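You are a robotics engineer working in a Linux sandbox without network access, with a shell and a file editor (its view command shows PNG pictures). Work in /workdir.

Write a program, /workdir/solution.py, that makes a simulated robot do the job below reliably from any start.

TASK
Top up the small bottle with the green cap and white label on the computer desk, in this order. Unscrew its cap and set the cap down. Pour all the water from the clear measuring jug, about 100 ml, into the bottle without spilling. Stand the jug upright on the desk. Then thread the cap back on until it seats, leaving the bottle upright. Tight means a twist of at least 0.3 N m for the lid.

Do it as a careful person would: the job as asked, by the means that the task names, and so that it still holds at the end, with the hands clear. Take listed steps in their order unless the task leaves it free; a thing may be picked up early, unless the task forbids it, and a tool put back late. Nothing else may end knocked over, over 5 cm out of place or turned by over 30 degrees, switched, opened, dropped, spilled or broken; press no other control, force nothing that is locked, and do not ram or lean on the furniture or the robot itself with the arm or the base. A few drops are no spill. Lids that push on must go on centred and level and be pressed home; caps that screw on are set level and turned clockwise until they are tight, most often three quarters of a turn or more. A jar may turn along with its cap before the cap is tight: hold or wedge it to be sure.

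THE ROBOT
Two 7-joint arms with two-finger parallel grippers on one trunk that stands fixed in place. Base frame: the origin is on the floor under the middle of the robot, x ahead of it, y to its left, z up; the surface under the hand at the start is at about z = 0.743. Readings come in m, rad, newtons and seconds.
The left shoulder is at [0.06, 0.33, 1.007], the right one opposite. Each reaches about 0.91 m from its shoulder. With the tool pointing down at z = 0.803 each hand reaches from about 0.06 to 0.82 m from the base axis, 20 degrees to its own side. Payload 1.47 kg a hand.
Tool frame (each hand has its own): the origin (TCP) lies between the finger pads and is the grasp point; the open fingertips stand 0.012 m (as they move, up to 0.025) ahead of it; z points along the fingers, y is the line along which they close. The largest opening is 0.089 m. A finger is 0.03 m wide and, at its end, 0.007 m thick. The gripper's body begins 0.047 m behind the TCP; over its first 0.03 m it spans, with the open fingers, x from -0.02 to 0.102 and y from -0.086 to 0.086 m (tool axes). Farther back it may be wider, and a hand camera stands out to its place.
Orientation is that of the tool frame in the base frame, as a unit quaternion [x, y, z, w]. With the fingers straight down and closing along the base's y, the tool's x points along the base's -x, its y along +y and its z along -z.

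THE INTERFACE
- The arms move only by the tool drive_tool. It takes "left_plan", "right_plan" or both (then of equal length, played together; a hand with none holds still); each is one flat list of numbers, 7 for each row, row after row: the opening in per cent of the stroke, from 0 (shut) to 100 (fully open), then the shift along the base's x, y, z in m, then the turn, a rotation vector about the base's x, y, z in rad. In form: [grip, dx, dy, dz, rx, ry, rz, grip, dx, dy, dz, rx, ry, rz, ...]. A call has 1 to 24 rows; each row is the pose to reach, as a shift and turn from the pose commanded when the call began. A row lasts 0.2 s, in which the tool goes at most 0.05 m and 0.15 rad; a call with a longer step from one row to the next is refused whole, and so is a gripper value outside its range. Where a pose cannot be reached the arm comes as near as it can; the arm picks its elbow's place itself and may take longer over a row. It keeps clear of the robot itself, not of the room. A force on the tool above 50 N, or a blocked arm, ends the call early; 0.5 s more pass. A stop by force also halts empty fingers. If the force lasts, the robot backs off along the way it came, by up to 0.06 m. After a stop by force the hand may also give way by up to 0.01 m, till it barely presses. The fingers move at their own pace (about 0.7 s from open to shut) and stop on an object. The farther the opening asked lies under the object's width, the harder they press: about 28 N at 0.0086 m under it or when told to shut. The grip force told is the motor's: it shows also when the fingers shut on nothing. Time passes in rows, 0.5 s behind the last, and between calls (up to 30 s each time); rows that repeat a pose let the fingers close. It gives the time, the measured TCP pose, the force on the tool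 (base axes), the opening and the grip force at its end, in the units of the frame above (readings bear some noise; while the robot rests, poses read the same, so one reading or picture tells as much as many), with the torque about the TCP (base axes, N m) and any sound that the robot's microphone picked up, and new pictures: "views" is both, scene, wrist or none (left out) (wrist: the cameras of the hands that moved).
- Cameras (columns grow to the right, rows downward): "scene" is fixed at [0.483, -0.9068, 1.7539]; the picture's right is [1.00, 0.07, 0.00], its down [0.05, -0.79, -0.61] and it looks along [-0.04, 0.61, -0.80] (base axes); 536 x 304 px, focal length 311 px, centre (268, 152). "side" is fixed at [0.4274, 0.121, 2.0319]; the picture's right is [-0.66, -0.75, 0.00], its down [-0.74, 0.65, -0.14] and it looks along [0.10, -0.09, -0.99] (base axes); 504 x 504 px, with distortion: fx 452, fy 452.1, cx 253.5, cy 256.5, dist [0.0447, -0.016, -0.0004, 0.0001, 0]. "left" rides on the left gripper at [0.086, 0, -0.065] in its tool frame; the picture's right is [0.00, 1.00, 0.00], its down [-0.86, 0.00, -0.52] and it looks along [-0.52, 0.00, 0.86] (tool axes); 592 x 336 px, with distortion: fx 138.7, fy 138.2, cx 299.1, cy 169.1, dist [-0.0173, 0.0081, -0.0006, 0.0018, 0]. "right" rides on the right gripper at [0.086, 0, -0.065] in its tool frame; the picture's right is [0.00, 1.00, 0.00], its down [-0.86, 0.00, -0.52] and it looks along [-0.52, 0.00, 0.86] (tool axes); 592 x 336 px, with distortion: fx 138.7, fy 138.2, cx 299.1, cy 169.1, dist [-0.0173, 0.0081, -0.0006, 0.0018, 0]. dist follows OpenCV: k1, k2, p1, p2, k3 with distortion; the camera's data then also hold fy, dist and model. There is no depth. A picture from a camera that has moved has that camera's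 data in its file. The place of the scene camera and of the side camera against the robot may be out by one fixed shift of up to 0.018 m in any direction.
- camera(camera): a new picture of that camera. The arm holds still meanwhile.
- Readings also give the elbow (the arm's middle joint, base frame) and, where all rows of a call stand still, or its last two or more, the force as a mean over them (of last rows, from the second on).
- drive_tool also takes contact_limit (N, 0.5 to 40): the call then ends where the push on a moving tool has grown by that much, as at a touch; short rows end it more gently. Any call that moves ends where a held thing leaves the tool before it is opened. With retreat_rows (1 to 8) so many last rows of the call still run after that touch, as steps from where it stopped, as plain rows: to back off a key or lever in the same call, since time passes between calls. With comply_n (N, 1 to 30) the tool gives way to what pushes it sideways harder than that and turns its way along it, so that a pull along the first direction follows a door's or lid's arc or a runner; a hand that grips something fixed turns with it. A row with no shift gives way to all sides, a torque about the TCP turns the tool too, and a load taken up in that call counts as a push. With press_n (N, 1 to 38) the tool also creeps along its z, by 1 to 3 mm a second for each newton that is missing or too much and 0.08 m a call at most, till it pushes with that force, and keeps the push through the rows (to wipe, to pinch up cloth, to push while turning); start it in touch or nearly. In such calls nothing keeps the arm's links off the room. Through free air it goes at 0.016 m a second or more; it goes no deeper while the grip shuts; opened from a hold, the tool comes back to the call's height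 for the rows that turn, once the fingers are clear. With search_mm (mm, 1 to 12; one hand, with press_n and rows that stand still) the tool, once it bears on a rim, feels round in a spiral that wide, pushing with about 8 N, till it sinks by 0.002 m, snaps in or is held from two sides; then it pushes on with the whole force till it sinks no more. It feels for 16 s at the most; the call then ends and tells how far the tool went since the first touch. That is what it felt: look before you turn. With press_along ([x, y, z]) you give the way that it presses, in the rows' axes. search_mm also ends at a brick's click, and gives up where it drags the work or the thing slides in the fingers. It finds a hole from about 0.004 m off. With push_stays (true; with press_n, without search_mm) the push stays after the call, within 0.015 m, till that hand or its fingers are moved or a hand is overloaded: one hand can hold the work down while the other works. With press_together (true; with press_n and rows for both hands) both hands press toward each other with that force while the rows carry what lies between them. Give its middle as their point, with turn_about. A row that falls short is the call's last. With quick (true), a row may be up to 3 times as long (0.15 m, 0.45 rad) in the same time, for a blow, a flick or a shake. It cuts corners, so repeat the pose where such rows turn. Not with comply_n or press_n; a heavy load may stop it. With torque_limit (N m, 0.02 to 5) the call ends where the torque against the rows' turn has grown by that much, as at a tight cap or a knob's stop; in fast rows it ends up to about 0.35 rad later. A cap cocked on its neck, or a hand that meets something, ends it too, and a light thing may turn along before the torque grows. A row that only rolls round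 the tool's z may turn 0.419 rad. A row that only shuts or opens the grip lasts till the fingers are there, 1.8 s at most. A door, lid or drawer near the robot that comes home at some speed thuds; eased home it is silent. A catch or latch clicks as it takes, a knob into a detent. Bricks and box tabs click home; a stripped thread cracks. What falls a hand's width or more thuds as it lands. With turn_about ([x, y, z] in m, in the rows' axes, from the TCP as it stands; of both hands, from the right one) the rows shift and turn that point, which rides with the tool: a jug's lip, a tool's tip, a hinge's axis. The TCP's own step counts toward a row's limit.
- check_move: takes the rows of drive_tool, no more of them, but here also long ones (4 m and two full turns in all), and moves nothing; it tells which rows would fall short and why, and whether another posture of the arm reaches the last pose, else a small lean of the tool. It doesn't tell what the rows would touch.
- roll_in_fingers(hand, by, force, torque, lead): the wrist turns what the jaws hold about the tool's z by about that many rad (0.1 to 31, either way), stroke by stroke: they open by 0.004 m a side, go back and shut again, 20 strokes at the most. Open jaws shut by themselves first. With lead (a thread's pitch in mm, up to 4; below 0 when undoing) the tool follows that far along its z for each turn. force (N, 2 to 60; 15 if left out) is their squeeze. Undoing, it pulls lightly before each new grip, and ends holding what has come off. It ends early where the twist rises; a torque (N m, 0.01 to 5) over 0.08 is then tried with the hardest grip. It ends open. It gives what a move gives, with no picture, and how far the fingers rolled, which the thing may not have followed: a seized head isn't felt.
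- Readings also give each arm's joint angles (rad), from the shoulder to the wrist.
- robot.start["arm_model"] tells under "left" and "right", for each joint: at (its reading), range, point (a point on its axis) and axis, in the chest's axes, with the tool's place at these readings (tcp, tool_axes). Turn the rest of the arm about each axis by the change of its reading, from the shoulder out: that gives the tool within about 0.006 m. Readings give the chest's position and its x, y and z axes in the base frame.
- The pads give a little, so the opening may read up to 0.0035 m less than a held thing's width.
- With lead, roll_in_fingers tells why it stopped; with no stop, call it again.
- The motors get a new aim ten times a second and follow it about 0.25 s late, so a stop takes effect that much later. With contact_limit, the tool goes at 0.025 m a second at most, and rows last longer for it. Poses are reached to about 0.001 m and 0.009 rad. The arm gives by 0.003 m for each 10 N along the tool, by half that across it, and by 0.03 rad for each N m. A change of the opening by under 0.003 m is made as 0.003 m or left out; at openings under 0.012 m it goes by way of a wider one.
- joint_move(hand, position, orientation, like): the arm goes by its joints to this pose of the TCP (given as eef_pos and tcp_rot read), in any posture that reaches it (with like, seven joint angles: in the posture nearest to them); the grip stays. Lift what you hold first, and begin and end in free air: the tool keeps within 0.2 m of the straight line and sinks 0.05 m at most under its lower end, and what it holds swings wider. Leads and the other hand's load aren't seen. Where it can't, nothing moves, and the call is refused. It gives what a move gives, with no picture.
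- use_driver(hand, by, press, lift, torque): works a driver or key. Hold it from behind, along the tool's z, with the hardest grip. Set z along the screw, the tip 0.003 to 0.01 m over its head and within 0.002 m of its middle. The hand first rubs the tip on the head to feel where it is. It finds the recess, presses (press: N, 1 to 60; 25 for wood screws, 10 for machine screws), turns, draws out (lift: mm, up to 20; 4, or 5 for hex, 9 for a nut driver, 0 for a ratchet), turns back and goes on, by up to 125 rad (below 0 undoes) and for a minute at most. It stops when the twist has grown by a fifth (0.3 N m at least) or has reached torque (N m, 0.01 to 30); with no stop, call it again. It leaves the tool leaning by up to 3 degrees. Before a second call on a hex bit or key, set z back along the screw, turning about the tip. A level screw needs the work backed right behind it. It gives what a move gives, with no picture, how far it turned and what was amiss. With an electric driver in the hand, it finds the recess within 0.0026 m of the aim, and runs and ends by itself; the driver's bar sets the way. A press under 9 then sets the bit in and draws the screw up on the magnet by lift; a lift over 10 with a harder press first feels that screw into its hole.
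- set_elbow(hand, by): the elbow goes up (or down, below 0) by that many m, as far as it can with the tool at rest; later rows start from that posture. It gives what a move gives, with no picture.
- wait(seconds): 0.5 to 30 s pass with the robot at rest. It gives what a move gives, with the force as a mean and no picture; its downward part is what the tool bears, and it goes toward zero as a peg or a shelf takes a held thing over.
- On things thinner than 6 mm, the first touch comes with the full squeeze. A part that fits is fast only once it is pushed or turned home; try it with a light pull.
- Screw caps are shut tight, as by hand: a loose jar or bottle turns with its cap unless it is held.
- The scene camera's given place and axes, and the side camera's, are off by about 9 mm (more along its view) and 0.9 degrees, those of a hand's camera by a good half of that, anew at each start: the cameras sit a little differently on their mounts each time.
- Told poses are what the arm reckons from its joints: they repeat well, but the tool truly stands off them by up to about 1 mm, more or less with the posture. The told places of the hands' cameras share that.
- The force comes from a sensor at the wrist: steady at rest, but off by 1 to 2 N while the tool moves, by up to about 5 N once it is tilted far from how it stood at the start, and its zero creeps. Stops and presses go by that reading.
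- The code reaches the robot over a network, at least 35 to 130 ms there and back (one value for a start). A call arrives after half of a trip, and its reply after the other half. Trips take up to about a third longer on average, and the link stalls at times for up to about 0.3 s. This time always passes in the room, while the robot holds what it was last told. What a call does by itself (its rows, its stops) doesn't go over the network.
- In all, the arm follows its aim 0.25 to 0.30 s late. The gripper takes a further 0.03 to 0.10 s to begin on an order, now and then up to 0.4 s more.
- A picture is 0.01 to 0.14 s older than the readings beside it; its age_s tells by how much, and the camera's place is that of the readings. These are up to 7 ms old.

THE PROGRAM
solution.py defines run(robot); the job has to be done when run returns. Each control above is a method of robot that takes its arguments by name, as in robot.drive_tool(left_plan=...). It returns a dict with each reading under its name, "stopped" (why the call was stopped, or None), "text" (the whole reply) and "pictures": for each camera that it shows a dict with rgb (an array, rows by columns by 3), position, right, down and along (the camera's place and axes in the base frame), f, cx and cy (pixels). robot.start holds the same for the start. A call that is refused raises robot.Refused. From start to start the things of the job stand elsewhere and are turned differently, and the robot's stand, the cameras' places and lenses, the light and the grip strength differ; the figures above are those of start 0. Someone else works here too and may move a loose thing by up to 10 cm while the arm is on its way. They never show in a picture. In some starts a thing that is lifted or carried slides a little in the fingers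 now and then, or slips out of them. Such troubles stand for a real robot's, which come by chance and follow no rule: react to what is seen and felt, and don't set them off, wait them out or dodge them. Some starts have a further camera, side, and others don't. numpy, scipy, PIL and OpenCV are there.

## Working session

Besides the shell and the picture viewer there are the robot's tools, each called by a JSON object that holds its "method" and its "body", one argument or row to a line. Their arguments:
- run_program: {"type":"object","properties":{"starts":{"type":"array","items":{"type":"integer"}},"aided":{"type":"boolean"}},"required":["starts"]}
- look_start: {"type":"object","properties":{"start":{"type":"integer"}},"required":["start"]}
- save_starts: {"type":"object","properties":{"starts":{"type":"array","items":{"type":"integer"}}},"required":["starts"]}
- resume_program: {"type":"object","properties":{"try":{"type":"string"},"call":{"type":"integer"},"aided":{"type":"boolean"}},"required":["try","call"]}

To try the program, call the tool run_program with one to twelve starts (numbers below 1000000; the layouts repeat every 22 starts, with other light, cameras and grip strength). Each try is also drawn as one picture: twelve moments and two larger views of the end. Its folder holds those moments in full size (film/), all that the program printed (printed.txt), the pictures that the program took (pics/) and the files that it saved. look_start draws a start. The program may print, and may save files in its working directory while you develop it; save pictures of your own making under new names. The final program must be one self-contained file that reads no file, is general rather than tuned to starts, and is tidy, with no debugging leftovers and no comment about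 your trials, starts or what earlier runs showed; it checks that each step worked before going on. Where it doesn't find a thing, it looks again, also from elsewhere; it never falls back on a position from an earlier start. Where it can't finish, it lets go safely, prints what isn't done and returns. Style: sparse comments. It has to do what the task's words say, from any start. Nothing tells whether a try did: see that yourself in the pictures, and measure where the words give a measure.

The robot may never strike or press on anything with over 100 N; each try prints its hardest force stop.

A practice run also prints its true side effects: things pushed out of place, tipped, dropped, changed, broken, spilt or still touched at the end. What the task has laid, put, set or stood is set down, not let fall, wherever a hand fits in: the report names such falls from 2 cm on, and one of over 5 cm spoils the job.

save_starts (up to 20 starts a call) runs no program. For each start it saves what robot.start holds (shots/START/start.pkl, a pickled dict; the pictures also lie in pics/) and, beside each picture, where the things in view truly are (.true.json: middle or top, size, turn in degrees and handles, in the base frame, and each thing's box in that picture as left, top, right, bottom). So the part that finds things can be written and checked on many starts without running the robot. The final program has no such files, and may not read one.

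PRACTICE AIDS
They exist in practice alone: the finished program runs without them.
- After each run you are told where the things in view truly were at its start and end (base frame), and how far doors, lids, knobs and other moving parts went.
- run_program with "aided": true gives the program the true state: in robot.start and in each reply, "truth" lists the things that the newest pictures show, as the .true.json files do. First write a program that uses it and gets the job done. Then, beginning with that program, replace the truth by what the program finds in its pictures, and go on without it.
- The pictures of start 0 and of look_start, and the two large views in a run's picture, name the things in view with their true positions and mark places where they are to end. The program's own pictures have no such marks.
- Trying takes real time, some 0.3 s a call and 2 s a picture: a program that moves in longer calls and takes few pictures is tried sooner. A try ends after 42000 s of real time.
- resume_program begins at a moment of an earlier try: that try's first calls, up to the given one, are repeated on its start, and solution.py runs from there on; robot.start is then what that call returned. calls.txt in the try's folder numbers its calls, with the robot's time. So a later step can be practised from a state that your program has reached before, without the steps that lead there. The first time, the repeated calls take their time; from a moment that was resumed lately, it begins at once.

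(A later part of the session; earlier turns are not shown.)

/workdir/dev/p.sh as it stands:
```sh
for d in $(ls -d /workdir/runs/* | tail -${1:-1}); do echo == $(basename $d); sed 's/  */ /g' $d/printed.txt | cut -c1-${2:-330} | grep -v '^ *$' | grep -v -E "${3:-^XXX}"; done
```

```bash
cd /workdir; sh dev/p.sh 1 200 'cross'
```

```text
== 023_start12
[6 12.8] swing 51.8 32.3 35.5
right elbow [ 0.242 -0.505 1.164]
[9 18.1] swing 55.2 14.0 20.9
[10 19.0] swing 20.9 14.0 19.3
PSI 14 [20, 20, 21, 21, 24, 26, 29, 32, 35, 37, 40, -16]
[24 38.8] swing -23.6 24.0 -12.1
[25 39.7] swing -12.1 24.0 -12.2
[26 40.5] swing -12.2 24.0 -12.2
[27 41.4] swing -12.2 24.0 -12.2
[28 42.3] swing -12.2 24.0 -12.2
[29 43.2] swing -12.2 24.0 -12.2
PSI 24 [-12, -12, -11, -11, -10, -9, -9, -9, -8, -7, -6, -16]
right elbow [ 0.221 -0.558 1.111]
[44 63.0] swing -24.1 14.0 -13.5
[45 63.9] swing -13.5 14.0 -11.4
[46 64.8] swing -11.4 14.0 -11.4
[47 65.7] swing -11.4 14.0 -11.4
[48 66.6] swing -11.4 14.0 -11.4
[49 67.5] swing -11.4 14.0 -11.4
PSI 14 [-11, -11, -11, -10, -9, -9, -8, -8, -7, -7, -6, -8]
[63 86.0] swing -14.9 24.0 -13.5
[64 86.9] swing -13.5 24.0 -11.7
[65 87.8] swing -11.7 24.0 -11.7
[66 88.6] swing -11.7 24.0 -11.7
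[67 89.5] swing -11.7 24.0 -11.7
[68 90.4] swing -11.7 24.0 -11.7
PSI 24 [-11, -11, -11, -11, -10, -9, -9, -8, -8, -7, -6, -9]
```

```bash
cd /workdir; ls; cat mk.sh; wc -l src/*.py; cat src/p1_base.py src/p2_hand.py
```

```text
dev
mk.sh
pics
runs
shots
solution.py
src
src_v1
src_v2
src_v3
start0
tools_crop.py
tools_list.py
view
cd /workdir; cat src/p*.py > dev/main.py; if [ -n "$1" ]; then cat dev/main.py "$@" > solution.py; else cp dev/main.py solution.py; fi; python3 -c "import ast;ast.parse(open('solution.py').read())"
   66 src/p1_base.py
  195 src/p2_hand.py
  112 src/p3_cap.py
  152 src/p4_jug.py
  532 src/p6_job.py
 1057 total
"""Top up the green-capped bottle from the measuring jug.

The right hand holds the bottle from the side; the left hand works the cap and the jug.
"""
import itertools
import time

import cv2
import numpy as np
from scipy import ndimage
from scipy.optimize import least_squares
from scipy.spatial.transform import Rotation

DEG = np.pi / 180
X, Y, UP = np.eye(3)

DESK = 0.743
BOTTLE_R, NECK_R, NECK_TOP = 0.031, 0.0195, DESK + 0.123
CAP_R, CAP_H, CAP_TOP = 0.023, 0.020, DESK + 0.126


class GiveUp(Exception):
    pass


class Slipped(GiveUp):
    pass


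def unit(vector):
    return vector / max(np.linalg.norm(vector), 1e-9)


def wrap(angle, lowest=-np.pi):
    return (angle - lowest) % (2 * np.pi) + lowest


def heading(angle):
    return np.array([np.cos(angle), np.sin(angle), 0.0])


def rot(vector):
    return Rotation.from_rotvec(vector).as_matrix()


def rotvec(matrix):
    return Rotation.from_matrix(matrix).as_rotvec()


def down(angle):
    """Tool pointing down, its camera on the side of that heading."""
    return np.column_stack([heading(angle), np.cross(-UP, heading(angle)), -UP])


def at_height(point, z):
    return np.array([point[0], point[1], z])


def apart(a, b):
    return float(np.hypot(a[0] - b[0], a[1] - b[1]))


def circle(count):
    return np.array([heading(a) for a in np.arange(count) * 2 * np.pi / count])


# ---------------------------------------------------------------- motion

SHOULDER, WRIST_BACK, WRIST_ASIDE, REACH = np.array([0.06, 0.33, 1.007]), 0.247, 0.076, 0.625
YAW_RANGE = 165 * DEG, 525 * DEG

# With its elbow swung inward this far, the left arm is clear of both the wall and the right arm.
SWINGS = 24 * DEG, 64 * DEG
ELBOW_IN = [1.9, 0.8, -1.5, 1.9, 0.8, 1.3, -2.5]


def to_wrist(place, pointing=-UP):
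    """From the left shoulder to its wrist, for this place and direction of the tool."""
    arm = place - WRIST_BACK * pointing - SHOULDER
    return arm - WRIST_ASIDE * unit(arm - (arm @ pointing) * pointing)


def leaning(place, yaw):
    """Tool pointing down, leaning toward the left shoulder as far as the reach asks."""
    hinge = unit(np.cross(place - SHOULDER, UP))
    for lean in np.arange(0, 40, 2) * DEG:
        axes = rot(lean * hinge) @ down(yaw)
        if np.linalg.norm(to_wrist(place, axes[:, 2])) < REACH:
            break
    return axes


def paced(path, step, turn, start=0.0, end=1.0):
    """Poses along a path, at most this far apart, starting and ending gently."""
    times = np.linspace(start, end, 101)
    poses = [path(t) for t in times]
    efforts = [max(np.linalg.norm(b[0] - a[0]) / step, np.linalg.norm(rotvec(b[1] @ a[1].T)) / turn, 1e-6)
               for a, b in zip(poses, poses[1:])]
    effort = np.cumsum([0] + efforts)
    shares = np.cumsum([0.3, 0.7] + [1] * int(max(effort[-1] - 1, 0)) + [0.7, 0.3])
    return [path(t) for t in np.interp(shares / shares[-1] * effort[-1], effort, times)]


class Linkage:
    """A model of an arm; its swing is the elbow's angle to the right from its highest place."""

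    def __init__(self, model, chest, angles):
        self.model, self.chest = {key: np.array(value) for key, value in model.items()}, np.array(chest)
        self.set(angles)

    def set(self, angles):
        turn, shift, points, hinges = np.eye(3), self.chest, [], []
        for point, axis, change in zip(self.model["point"], self.model["axis"], angles - self.model["at"]):
            points.append(turn @ point + shift)
            hinges.append(turn @ axis)
            turn = turn @ rot(unit(axis) * change)
            shift = points[-1] - turn @ point
        self.angles, self.elbow = angles, points[3]
        self.place, self.axes = turn @ self.model["tcp"] + shift, turn @ self.model["tool_axes"].T
        self.rates = np.hstack([np.cross(hinges, self.place - points), hinges]).T
        line = unit(points[5] - points[1])
        aside = unit(np.cross(line, UP))
        self.swing = np.arctan2(*np.array([aside, np.cross(aside, line)]) @ (self.elbow - points[1]))

    def reach(self, place, axes):
        for _ in range(2):
            miss = np.r_[place - self.place, rotvec(axes @ self.axes.T)]
            self.set(self.angles + np.linalg.lstsq(self.rates, miss, rcond=0.01)[0])
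        return self.swing

    def swing_to(self, goal):
        place, axes = self.place, self.axes
        for _ in range(16):
            angles, swing, idle = self.angles, self.swing, np.linalg.svd(self.rates)[2][-1]
            self.set(angles + 0.001 * idle)
            self.set(angles + idle * np.clip((goal - swing) * 0.001 / (self.swing - swing), -0.2, 0.2))
            self.reach(place, axes)


class Hand:
    """One arm, driven by absolute poses. Its yaw counts full turns, as the wrist has to."""

    def __init__(self, robot, name):
        self.robot, self.name, self.reply = robot, name, robot.start
        self.grip, self.yaw, self.mount = 100.0, np.pi, np.zeros(6)
        self.set_aim(*self.pose())

    def read(self, what):
        return np.array(self.reply[f"{self.name}_{what}"])

    def pose(self):
        return self.read("eef_pos"), Rotation.from_quat(self.read("tcp_rot")).as_matrix()

    def set_aim(self, place, axes):
        self.place, self.axes = place, axes
        self.yaw += wrap(np.arctan2(axes[1, 0], axes[0, 0]) - self.yaw)

    def follow(self, poses, unbroken=False, **options):
        """Drive through the poses; False if the arm was stopped or fell short."""
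        while poses:
            count = 1
            while count < min(24, len(poses)) and np.linalg.norm(rotvec(poses[count][1] @ self.axes.T)) < 2.7:
                count += 1
            if self.name == "left" and not unbroken:
                count = self.ready_elbow(poses[:count])
            part, poses = poses[:count], poses[count:]
            plan = [float(v) for place, axes in part
                    for v in (self.grip, *(place - self.place), *rotvec(axes @ self.axes.T))]
            self.reply = self.robot.drive_tool(**{f"{self.name}_plan": plan}, **options)
            stopped, reached = self.reply["stopped"] or "", self.pose()
            if "row's line" in stopped:
                way = unit(part[-1][0] - self.place)
                self.set_aim(self.place + way * (way @ (reached[0] - self.place)), self.axes)
                return False
            if stopped or "out of reach" in self.reply["text"]:
                self.set_aim(*reached)
                if "left the tool" in stopped:
                    raise Slipped(f"something slipped out of the {self.name} hand")
                return False
            place, axes = part[-1]
            self.set_aim(at_height(place, reached[0][2] - 0.0015) if "press_n" in options else place, axes)
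        return True

    def move(self, place=None, yaw=None, axes=None, step=0.04, turn=0.14, **options):
        shift = np.zeros(3) if place is None else place - self.place
        spin = 0.0 if yaw is None else yaw - self.yaw
        if axes is None:
            axes = self.axes if yaw is None else down(yaw)
        lean = rotvec(rot(-spin * UP) @ axes @ self.axes.T)
        count = int(max(np.linalg.norm(shift) / step, (abs(spin) + np.linalg.norm(lean)) / turn)) + 1
        return self.follow([(self.place + shift * t, rot(spin * t * UP) @ rot(lean * t) @ self.axes)
                            for t in np.arange(1, count + 1) / count], **options)

    def go(self, *args, **options):
        """A move through free air, which has to arrive."""
        if not self.move(*args, **options):
            raise GiveUp(f"the {self.name} hand did not get where it was sent")
        place, axes = self.place, self.axes
        if np.linalg.norm(self.pose()[0] - place) > 0.002:
            self.set_aim(self.pose()[0], axes)
            self.move(place)

    def reposture(self, place, axes, like):
        self.reply = self.robot.joint_move(hand=self.name, position=place.tolist(), like=[float(v) for v in like],
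                                           orientation=Rotation.from_matrix(axes).as_quat().tolist())
        self.set_aim(*self.pose())
        if self.reply["stopped"]:
            raise GiveUp(f"the {self.name} arm was stopped on its way")
        self.set_aim(place, axes)

    def linkage(self):
        return Linkage(self.robot.start["arm_model"][self.name], self.reply["chest position"], self.read("joint angles"))

    def ready_elbow(self, poses):
        """Set the elbow so that it stays within its swings on the way; for how many of the poses it will."""
        arm = self.linkage()
        swings = [arm.swing]
        for pose in poses:
            if np.ptp(swings + [arm.reach(*pose)]) > np.ptp(SWINGS) and len(swings) > 1:
                break
            swings.append(arm.swing)
        if min(swings) < SWINGS[0] - 3 * DEG or max(swings) > SWINGS[1] + 3 * DEG:
            self.swing_elbow(np.mean(SWINGS) + swings[0] - (min(swings) + max(swings)) / 2)
        return len(swings) - 1

    def swing_elbow(self, goal):
        for _ in range(3):
            arm = self.linkage()
            swing, height = arm.swing, arm.elbow[2]
            # Only a move by the joints takes the elbow over its highest place to a chosen side.
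            if abs(swing) < 6 * DEG:
                arm.swing_to(12 * DEG)
                note("cross", swing / DEG)
                self.reposture(self.place, self.axes, arm.angles)
                continue
            arm.swing_to(goal if swing > 0 else 0)
            self.reply = self.robot.set_elbow(hand=self.name, by=float(arm.elbow[2] - height + 0.01 * (swing < 0)))
            note("swing", swing / DEG, goal / DEG, self.linkage().swing / DEG)
            if swing > 0:
                return

    def rest(self, rows=2, **options):
        return self.follow([(self.place, self.axes)] * rows, unbroken=True, **options)

    def jaws(self, percent):
        self.grip = percent
        self.rest()
        return float(self.read("width"))

    def load(self):
        self.rest(3)
        return -float(self.read("mean force")[2])

    def picture(self):
        time.sleep(0.25)
        return self.robot.camera(camera=self.name)["pictures"][self.name]

    def look(self):
        return View(self.picture(), self.mount)
```

```bash
cd /workdir; cat src/p6_job.py
```

```text
# ---------------------------------------------------------------- the job

HOLD = np.array([0, -0.008, -0.053])
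HOLD_AXES = rot(-0.1 * X) @ np.column_stack([UP, X, Y])
HOLD_POSTURE = [0.3, 0.3, -0.2, 2.3, 1.6, 1.7, -2.6]

# Between these yaws the left fingers stay clear of the right hand's camera.
CAP_YAWS = 405 * DEG, 495 * DEG
CAP_GRIP, CAP_OPEN, STROKE_RISE = 0.005, 64, 0.001
SNUG, TIGHT = 0.45, 0.7
TRAVEL_Z = DESK + 0.19
GRIPPER_OUTLINE = np.vstack([grid([-0.02, 0.02], [-0.08, -0.04, 0.04, 0.08], [0]),
                             grid([-0.055, 0.06, 0.105], [-0.022, 0.022], [0])])

# One finger goes inside the jug's back wall, the other outside its handle.
JUG_GRASP = JUG_HOLD, down(-90 * DEG)
JUG_OPEN, JUG_SPAN = 75, 0.0498
CARRY = 0.035
POUR_YAW, POUR_BEARING = 385 * DEG, 70 * DEG
ABOVE_MOUTH, AT_MOUTH = 0.014 * heading(POUR_YAW) + 0.024 * UP, 0.012 * heading(POUR_YAW) + 0.0035 * UP
LIFTED, BESIDE, ABOVE, READY, POURING, EMPTIED = range(6)
TILTS = np.array([0, 15, 50, 57, 91, 118]) * DEG
# Tilting the jug swings the elbow back toward the robot's mast, so it starts high.
POUR_SWING = 11 * DEG


class Job:
    def __init__(self, robot):
        self.robot = robot
        self.left, self.right = Hand(robot, "left"), Hand(robot, "right")
        self.bottle = self.cap = self.spot = self.jug = self.jug_yaw = self.held = None
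        self.full_weight = self.tare = 0.0
        self.grasp = JUG_GRASP
        self.survey = []

    # The bottle; self.bottle is the top of its cap when that is on.

    def spot_bottle(self, pictures):
        for name in ("left", "right", "side", "scene"):
            if name in pictures:
                for top, _ in caps_in(View(pictures[name]), CAP_TOP, SEALED_CAP):
                    return top
        for view in self.look_around():
            for top, _ in caps_in(view, CAP_TOP, SEALED_CAP):
                return top
        raise GiveUp("the bottle was not found")

    def look_around(self):
        self.rise()
        self.hover(at_height(self.left.place, max(self.left.place[2], DESK + 0.25)), self.left.yaw)
        for x, y in ((0.45, 0.0), (0.5, -0.08), (0.48, 0.08)):
            self.hover(np.array([x, y, DESK + 0.3]), self.left.yaw)
            yield self.left.look()

    def hover(self, place, yaw):
        self.left.go(place, yaw, leaning(place, yaw))

    def find_bottle(self):
        """Circle the cap, which also tells how the left camera sits on its mount."""
        left = self.left
        top = self.spot_bottle(self.robot.start["pictures"])
        self.right.reposture(top + HOLD + [0, -0.17, 0.15], HOLD_AXES, HOLD_POSTURE)
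        self.right.go(top + HOLD + [0, -0.15, 0.03])
        over = top + [0.02, 0.03, 0.16]
        left.reposture(over, leaning(over, 200 * DEG), ELBOW_IN)
        for _ in range(4):
            pictures, extents = [], []
            for yaw, offset in ((200, [0.03, -0.02, 0.16]), (280, [0.01, 0.04, 0.075]),
                                (365, [0.06, -0.04, 0.09]), (450, [0.02, 0, 0.07])):
                self.hover(top - down(yaw * DEG) @ offset, yaw * DEG)
                picture = left.picture()
                for top, seen in caps_in(View(picture), CAP_TOP, SEALED_CAP)[:1]:
                    pictures.append(picture)
                    extents.append(seen)
            if len(pictures) < 3:
                top = self.spot_bottle({})
                continue
            mount, fitted, misfit = fit_mount(pictures, extents, top)
            note("mount", mount * 1000, fitted, misfit, len(pictures))
            if misfit < 0.9:
                left.mount, self.bottle = mount, fitted
                self.survey = [View(picture, mount) for picture in pictures]
                return
        raise GiveUp("the bottle's place could not be measured")

    def recheck_bottle(self):
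        """Look at the closed bottle again; how far it is from where it was."""
        before = self.bottle
        found = caps_in(self.left.look(), CAP_TOP, SEALED_CAP)
        self.bottle = found[0][0] if found else self.spot_bottle({})
        return apart(before, self.bottle)

    def watch_bottle(self):
        self.hover(self.bottle + [0, -0.02, 0.07], 450 * DEG)

    def hold_bottle(self):
        right = self.right
        for _ in range(5):
            right.go(self.bottle + HOLD + [0, -0.1, 0.02])
            right.go(self.bottle + HOLD + [0, -0.055, 0.004], step=0.02)
            if (self.recheck_bottle() < 0.004 and right.move(self.bottle + HOLD, contact_limit=5)
                    and self.recheck_bottle() < 0.004):
                right.jaws(74)
                if abs(right.jaws(0) - 2 * BOTTLE_R) < 0.005:
                    self.draw_bottle_near()
                    if self.recheck_bottle() < 0.006:
                        self.cap = self.bottle
                        return
                right.jaws(100)
            right.go(right.place + [0, -0.06, 0.01], step=0.02)
            right.go(np.array([right.place[0], min(right.place[1], self.bottle[1] - 0.11), right.place[2]]))
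            self.watch_bottle()
            self.recheck_bottle()
        raise GiveUp("the bottle could not be held")

    def draw_bottle_near(self):
        """Slide the held bottle toward the left arm if that can barely reach it."""
        lack = np.linalg.norm(to_wrist(self.bottle + 0.07 * UP)) - REACH
        if lack > 0.008:
            shift = lack * unit(at_height(SHOULDER - self.bottle, 0))
            self.right.go(self.right.place + shift, contact_limit=8)
            self.bottle = self.bottle + shift
            self.watch_bottle()

    # The cap; self.cap is the middle of its top where it was last seen or put.

    def shut_on_cap(self):
        return abs(self.left.jaws(0) - 2 * CAP_R) < 0.003

    def unscrew_cap(self):
        left = self.left
        place = self.bottle + CAP_GRIP * UP
        left.grip = CAP_OPEN
        left.go(at_height(place, TRAVEL_Z), CAP_YAWS[0])
        left.go(place + 0.028 * UP)
        left.go(place, contact_limit=4)
        for stroke in range(1, 13):
            if not self.shut_on_cap():
                raise Slipped("the cap is not between the fingers")
            place = place + STROKE_RISE * UP * (stroke <= 5)
            left.move(place, CAP_YAWS[1])
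            if stroke >= 4:
                if left.move(place + 0.012 * UP, step=0.0012, contact_limit=3):
                    self.held = "cap"
                    left.go(at_height(place, TRAVEL_Z), step=0.02)
                    return
                left.move(place)
            left.jaws(CAP_OPEN)
            left.go(place, CAP_YAWS[0])
        raise GiveUp("the cap did not come off")

    def room_for_hand(self, places):
        """For each place on the desk, the best yaw for the left hand there and the gap around it."""
        handle = heading(self.jug_yaw)
        things = [(self.bottle, 0.045), (self.jug, 0.06), (self.jug - 0.05 * handle, 0.022),
                  (self.jug + 0.08 * handle, 0.022)]
        things += [(self.bottle + [x, y, 0], 0.05) for x in (-0.04, 0.04) for y in (-0.07, -0.14, -0.21, -0.28)]
        yaws = np.arange(200, 500, 15) * DEG
        points = places[:, None, None] + np.array([GRIPPER_OUTLINE @ down(yaw).T for yaw in yaws])
        gaps = np.min([np.linalg.norm((points - middle)[..., :2], axis=-1).min(-1) - r for middle, r in things], 0)
        choice = (np.minimum(gaps, 0.035) - 0.003 * np.abs(yaws - 400 * DEG)).argmax(1)
        return yaws[choice], gaps[np.arange(len(places)), choice]

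    def free_spot(self):
        """Bare desk, away from the wall and the monitor, to which the cap need not pass over the jug."""
        plan = Plan(self.survey)
        bare = plan.wood > 0.5
        usable = plan.around(bare, 0, 0.042) > 0.985
        usable &= plan.POINTS[..., 0] < np.percentile(plan.POINTS[bare][:, 0], 2) + 0.32
        usable &= plan.POINTS[..., 1] < np.percentile(plan.POINTS[bare][:, 1], 98) - 0.14
        usable &= np.linalg.norm((plan.POINTS - SHOULDER)[..., :2], axis=-1) < 0.67
        places = plan.POINTS[usable]
        yaws, gaps = self.room_for_hand(places)
        if not (gaps > 0.008).any():
            raise GiveUp("there is no free place for the cap")
        passing = np.linalg.norm((np.linspace(self.bottle, places, 12) - self.jug)[..., :2], axis=-1).min(0)
        worth = (3 * np.minimum(gaps, 0.025) + 0.04 * plan.around(bare, 0, 0.07)[usable] + np.minimum(passing, 0.085)
                 - 0.15 * np.linalg.norm((places - self.bottle)[:, :2], axis=1) + (gaps > 0.008))
        note("spot", places[worth.argmax()], yaws[worth.argmax()] / DEG, gaps[worth.argmax()])
        return places[worth.argmax()], yaws[worth.argmax()]

    def rise(self):
        self.left.go(at_height(self.left.place, max(self.left.place[2], TRAVEL_Z)), step=0.02)

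    def touch_down(self, place, slack):
        """Lower the load; whether something bears it with the tool at most slack above place."""
        left = self.left
        for limit in (2.5, 4):
            if (left.move(place + 0.005 * UP, step=0.005, contact_limit=limit)
                    and left.move(place - 0.01 * UP, step=0.001, contact_limit=limit)):
                return False
            note("touch", (left.place - place) * 1000)
            if left.place[2] < place[2] + slack:
                return True
            left.move(left.place + 0.006 * UP)
        return False

    def close_in_on_cap(self, yaw):
        """Bring the open fingers down round the cap on the desk; False if it has moved or something is in the way."""
        for height, tolerance in ((0.04, 0.01), (CAP_GRIP, 0.004)):
            if self.find_cap() > tolerance:
                return False
            if not self.left.move(self.cap + height * UP, yaw, contact_limit=4):
                self.find_jug(afresh=True)
                return False
        return True

    def take_cap(self):
        """Get the cap into the hand, from the desk or from the bottle."""
        left = self.left
        for _ in range(6):
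            if self.held == "cap":
                return
            if apart(self.cap, self.bottle) < BOTTLE_R:
                self.unscrew_cap()
                continue
            yaw = self.room_for_hand(self.cap[None])[0][0]
            left.grip = CAP_OPEN + 6
            self.rise()
            self.hover(at_height(self.cap, TRAVEL_Z), yaw)
            if not self.close_in_on_cap(yaw):
                continue
            if self.shut_on_cap():
                self.held = "cap"
                self.rise()
            else:
                left.jaws(CAP_OPEN + 6)
        if self.held != "cap":
            raise GiveUp("the cap could not be picked up")

    def find_cap(self):
        """Look for the cap on the desk and on the bottle; how far it is from where it was."""
        for view in itertools.chain([self.left.look()], self.look_around()):
            tops = [top for top, _ in caps_in(view, CAP_TOP + 0.004, LOOSE_CAP) if apart(top, self.bottle) < 0.015]
            tops += [top for top, _ in caps_in(view, DESK + CAP_H, LOOSE_CAP)]
            if tops:
                moved, self.cap = apart(tops[0], self.cap), tops[0]
                note("cap", self.cap, moved)
                return moved
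        raise GiveUp("the cap was not found")

    def set_cap_down(self):
        left = self.left
        self.take_cap()
        for _ in range(3):
            spot, yaw = self.spot
            left.go(at_height(spot, TRAVEL_Z), yaw)
            if self.touch_down(spot + (CAP_H + CAP_GRIP) * UP, 0.009):
                left.jaws(CAP_OPEN)
                self.cap, self.held = spot + CAP_H * UP, None
                self.rise()
                return
            self.survey = list(self.look_around())
            self.survey_desk()
        raise GiveUp("the desk was not felt under the cap")

    def seat_cap(self):
        """Set the held cap on the neck; whether it sank as far as the thread."""
        left = self.left
        seat = self.bottle + (CAP_GRIP + 0.003) * UP
        left.go(at_height(seat, TRAVEL_Z), CAP_YAWS[1])
        offset, misfit = fit_held_cap(left.look(), left.pose()[0] - CAP_GRIP * UP, heading(left.yaw))
        note("held cap", offset * 1000, misfit)
        if misfit < 1.5:
            seat = seat - offset
        left.go(seat + 0.028 * UP)
        left.move(seat - 0.008 * UP, step=0.0016, contact_limit=2.5)
        note("seat", (left.place - seat) * 1000)
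        if left.place[2] > seat[2] + 0.006:
            left.rest(3, press_n=5, search_mm=5)
            left.set_aim(left.pose()[0] - 0.0015 * UP, left.axes)
            note("searched", (left.pose()[0] - seat) * 1000)
        return left.place[2] < seat[2] + 0.006

    def turn_cap_home(self):
        """Turn the cap clockwise until it resists; how far it went."""
        left = self.left
        for stroke in range(10):
            free = left.move(yaw=CAP_YAWS[0], turn=0.1, press_n=4, torque_limit=SNUG)
            note("screw", (CAP_YAWS[1] - left.yaw) / DEG, left.read("moment"), left.read("contact_force"), (left.pose()[0] - self.bottle) * 1000)
            if not free:
                return stroke * np.ptp(CAP_YAWS) + CAP_YAWS[1] - left.yaw
            left.jaws(CAP_OPEN)
            left.go(self.bottle + (CAP_GRIP + 0.002) * UP, CAP_YAWS[1])
            if not self.shut_on_cap():
                raise Slipped("the cap is not on the neck")
        return 0.0

    def tighten_cap(self):
        """Twist on by small steps and let go; the twist that the cap bore."""
        left = self.left
        for _ in range(12):
            left.follow([(left.place, down(left.yaw - 1.5 * DEG))] * 3)
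            twist = left.read("moment")[2]
            note("twist", twist)
            if twist > TIGHT:
                break
        left.jaws(CAP_OPEN)
        return twist - left.read("moment")[2]

    def screw_cap_on(self):
        for _ in range(4):
            self.take_cap()
            if self.seat_cap():
                self.cap, self.held = self.bottle, None
                if self.turn_cap_home() > 150 * DEG and self.tighten_cap() > SNUG:
                    self.rise()
                    return
                self.left.jaws(CAP_OPEN)
            self.rise()
        raise GiveUp("the cap did not get tight")

    # The jug; self.jug is the middle of its base where it stands on the desk.

    def find_jug(self, afresh=False):
        for look_again in (afresh, True, True):
            if look_again:
                self.survey = list(self.look_around())
            for guess in Plan(self.survey).jug_guesses():
                if apart(guess, self.bottle) < 0.07 or apart(guess, SHOULDER) > 0.75:
                    continue
                views = []
                for yaw in (450 * DEG, 360 * DEG):
                    self.hover(guess - 0.035 * heading(yaw) + 0.23 * UP, yaw)
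                    views.append(self.left.look())
                base, yaw, score = fit_jug(views, guess)
                note("jug", base, yaw / DEG, score)
                if score > 0.5:
                    self.jug, self.jug_yaw = base, wrap(yaw, YAW_RANGE[0] + 90 * DEG)
                    self.survey += views
                    return
        raise GiveUp("the jug was not found")

    def survey_desk(self):
        self.find_jug()
        self.spot = self.free_spot()

    def grasp_pose(self):
        turn = rot(self.jug_yaw * UP)
        return self.jug + turn @ self.grasp[0], turn @ self.grasp[1]

    def close_in_on_jug(self, wary):
        """Bring the open fingers down over the handle, looking on the way; False if the jug is not there."""
        left, views = self.left, []
        for offset in ([0.04, 0.04, 0.215], JUG_HOLD + 0.06 * UP):
            self.hover(self.jug + rot(self.jug_yaw * UP) @ offset, self.jug_yaw - 90 * DEG)
            views.append(left.look())
            base, yaw, score = fit_jug(views, self.jug, self.jug_yaw, 0.003)
            latest = Edges(views[-1], 1.5).lines(base + JUG_LINES @ rot(yaw * UP).T)
            note("jug near", base, yaw / DEG, score, latest)
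            if score < 0.38 or latest < 0.25:
                return False
            self.jug, self.jug_yaw = base, yaw
        place, axes = self.grasp_pose()
        left.go(place + 0.048 * UP, axes=axes)
        if not left.move(place, contact_limit=3):
            return False
        miss, _ = self.see_grasp()
        return miss < 0.008 or not wary

    def take_jug(self):
        left = self.left
        self.grasp = JUG_GRASP
        for attempt in range(5):
            left.grip = JUG_OPEN
            if self.close_in_on_jug(wary=attempt < 3):
                self.tare = left.load()
                left.jaws(58)
                if abs(left.jaws(0) - JUG_SPAN) < 0.003:
                    self.held = "jug"
                    left.go(self.jug_way(LIFTED)[0], step=0.01)
                    self.full_weight = max(left.load() - self.tare, self.full_weight)
                    return
                left.jaws(JUG_OPEN)
            self.find_jug(afresh=True)
        raise GiveUp("the jug could not be picked up")

    def jug_way(self, stage):
        """The tool's pose at or between the stages from LIFTED, round the bottle, to EMPTIED."""
        t, mouth = min(stage, BESIDE), at_height(self.bottle, NECK_TOP)
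        bearing = wrap(np.arctan2(*(self.jug - self.bottle)[1::-1]), -90 * DEG)
        far = apart(self.jug, self.bottle)
        radius = np.interp(t, [0, 0.15, 1], [far, max(far, 0.16), 0.15])
        base = at_height(self.bottle, DESK + CARRY) + radius * heading(bearing + (POUR_BEARING - bearing) * t)
        upright = rot(np.interp(t, [0.1, 1], [self.jug_yaw, POUR_YAW]) * UP)
        lip = base + upright @ LIP
        nearer, lower = np.clip([stage - BESIDE, stage - ABOVE], 0, 1)
        lip += (mouth + ABOVE_MOUTH - lip) * [nearer, nearer, nearer ** 2] + (AT_MOUTH - ABOVE_MOUTH) * lower
        jug = upright @ rot(-t * np.interp(stage, range(len(TILTS)), TILTS) * Y)
        return lip + jug @ (self.grasp[0] - LIP), jug @ self.grasp[1]

    def see_grasp(self):
        """How far the lip of the jug between the fingers is from where it should be, and the grasp as it is."""
        place, axes = self.left.pose()
        jug = axes @ self.grasp[1].T
        base = place - jug @ self.grasp[0]
        new_base, new_jug, seen = fit_held_jug(self.left.look(), base, jug)
        note("held jug", (new_base - base + (new_jug - jug) @ LIP) @ jug * 1000, rotvec(jug.T @ new_jug) / DEG, seen, self.left.read("width"))
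        if not seen:
            return np.inf, self.grasp
        return np.linalg.norm(new_base - base + (new_jug - jug) @ LIP), (new_jug.T @ (place - new_base), new_jug.T @ axes)

    def make_up_for_slides(self, stage):
        for _ in range(3):
            miss, grasp = self.see_grasp()
            if miss < 0.005:
                return
            self.grasp = grasp
            place, axes = self.jug_way(stage)
            self.left.go(place, axes=axes, step=0.005, turn=0.025)

    def carry(self, poses, **options):
        if not self.left.follow(poses, **options):
            raise GiveUp("the jug could not be moved as planned")
        note("carry", self.left.linkage().swing / DEG, (self.left.pose()[0] - self.left.place) * 1000, self.left.read("contact_force"))

    def stage_now(self):
        stages = np.linspace(LIFTED, EMPTIED, 201)
        return stages[np.argmin([np.linalg.norm(place - self.left.place) + 0.1 * np.linalg.norm(axes - self.left.axes)
                                 for place, axes in map(self.jug_way, stages)])]

    def pour(self):
        left = self.left
        self.take_jug()
        for stage, step, turn in ((BESIDE, 0.025, 0.12), (ABOVE, 0.02, 0.07), (READY, 0.006, 0.03)):
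            self.carry(paced(self.jug_way, step, turn, stage - 1, stage), unbroken=stage == READY)
            if stage == ABOVE:
                left.swing_elbow(POUR_SWING)
            self.make_up_for_slides(stage)
        # A brisk, unbroken tilt keeps the stream together.
        stages = np.r_[np.linspace(READY, POURING, 25)[1:], np.linspace(POURING, EMPTIED, 11)[1:], [EMPTIED] * 12]
        if not left.follow([self.jug_way(stage) for stage in stages], unbroken=True):
            left.swing_elbow(POUR_SWING)
            self.carry(paced(self.jug_way, 0.01, 0.04, self.stage_now(), EMPTIED), unbroken=True)
            left.rest(12)
        note("poured", left.linkage().swing / DEG)

    def carry_jug_back(self):
        left, stage = self.left, self.stage_now()
        for goal in (POURING, (POURING + READY) / 2, ABOVE, BESIDE, LIFTED):
            if goal < stage:
                self.carry(paced(self.jug_way, 0.025, 0.12, stage, goal), unbroken=goal > READY)
                if goal == POURING and left.linkage().swing < SWINGS[0] - 4 * DEG:
                    left.swing_elbow(SWINGS[0])
                stage = goal

    def stand_jug(self):
        left = self.left
        if self.held != "jug":
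            self.take_jug()
        self.carry_jug_back()
        for slack in (0.006, 0.012, CARRY):
            self.make_up_for_slides(LIFTED)
            weight = left.load() - self.tare
            note("weights", self.full_weight, weight)
            if self.touch_down(self.grasp_pose()[0], slack):
                left.jaws(62)
                left.jaws(JUG_OPEN)
                self.held = None
                self.rise()
                return weight
            left.go(self.jug_way(LIFTED)[0], step=0.01)
        raise GiveUp("the desk was not felt under the jug")

    def put_jug_back(self):
        weight = self.stand_jug()
        self.hover(self.jug + rot(self.jug_yaw * UP) @ [0.04, 0.04, 0.215], self.left.yaw)
        base, yaw, score = fit_jug([self.left.look()], self.jug, self.jug_yaw, 0.012)
        note("stood", (base - self.jug) * 1000, score)
        if score < 0.38:
            self.find_jug(afresh=True)
        if weight > self.full_weight - 0.2:
            raise GiveUp("the jug is no lighter than before")

    # Mishaps and the end.

    def after_slip(self):
        lost, self.held = self.held, None
        self.left.jaws(JUG_OPEN if lost == "jug" else CAP_OPEN)
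        self.rise()
        if lost == "jug":
            self.find_jug(afresh=True)
        else:
            self.find_cap()

    def attempt(self, step):
        for _ in range(3):
            try:
                return step()
            except Slipped:
                note("SLIP", self.held)
                self.after_slip()
        raise GiveUp("things keep slipping out of the hand")

    def free_left_hand(self):
        if self.held == "jug":
            self.stand_jug()
        if self.held == "cap":
            self.rise()
            self.set_cap_down()
        self.left.jaws(max(self.left.grip, CAP_OPEN))
        self.rise()
        self.hover(at_height(self.left.place, max(self.left.place[2], TRAVEL_Z + 0.05)), self.left.yaw)

    def free_right_hand(self):
        right = self.right
        if right.grip < 100:
            right.jaws(74)
            right.jaws(100)
            right.go(right.place + [0, -0.08, 0.005], step=0.015)
            right.go(right.place + [0, -0.06, 0.03])


def run(robot):
    job = Job(robot)
    steps = [(job.find_bottle, "find the bottle"), (job.hold_bottle, "hold the bottle"),
             (job.survey_desk, "find the jug"), (job.take_cap, "unscrew the cap"),
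             (job.set_cap_down, "set the cap down"), (job.pour, "pour the water"),
             (job.put_jug_back, "stand the emptied jug on the desk"), (job.screw_cap_on, "screw the cap on")]
    for done, (step, _) in enumerate(steps):
        note("STEP", _)
        try:
            job.attempt(step)
        except (GiveUp, robot.Refused) as trouble:
            print(f"Stopped: {trouble}. Not done: {', '.join(name for _, name in steps[done:])}.")
            break
    for step in (job.free_left_hand, job.free_right_hand):
        try:
            step()
        except (GiveUp, robot.Refused) as trouble:
            print(f"A hand is not clear: {trouble}.")
```

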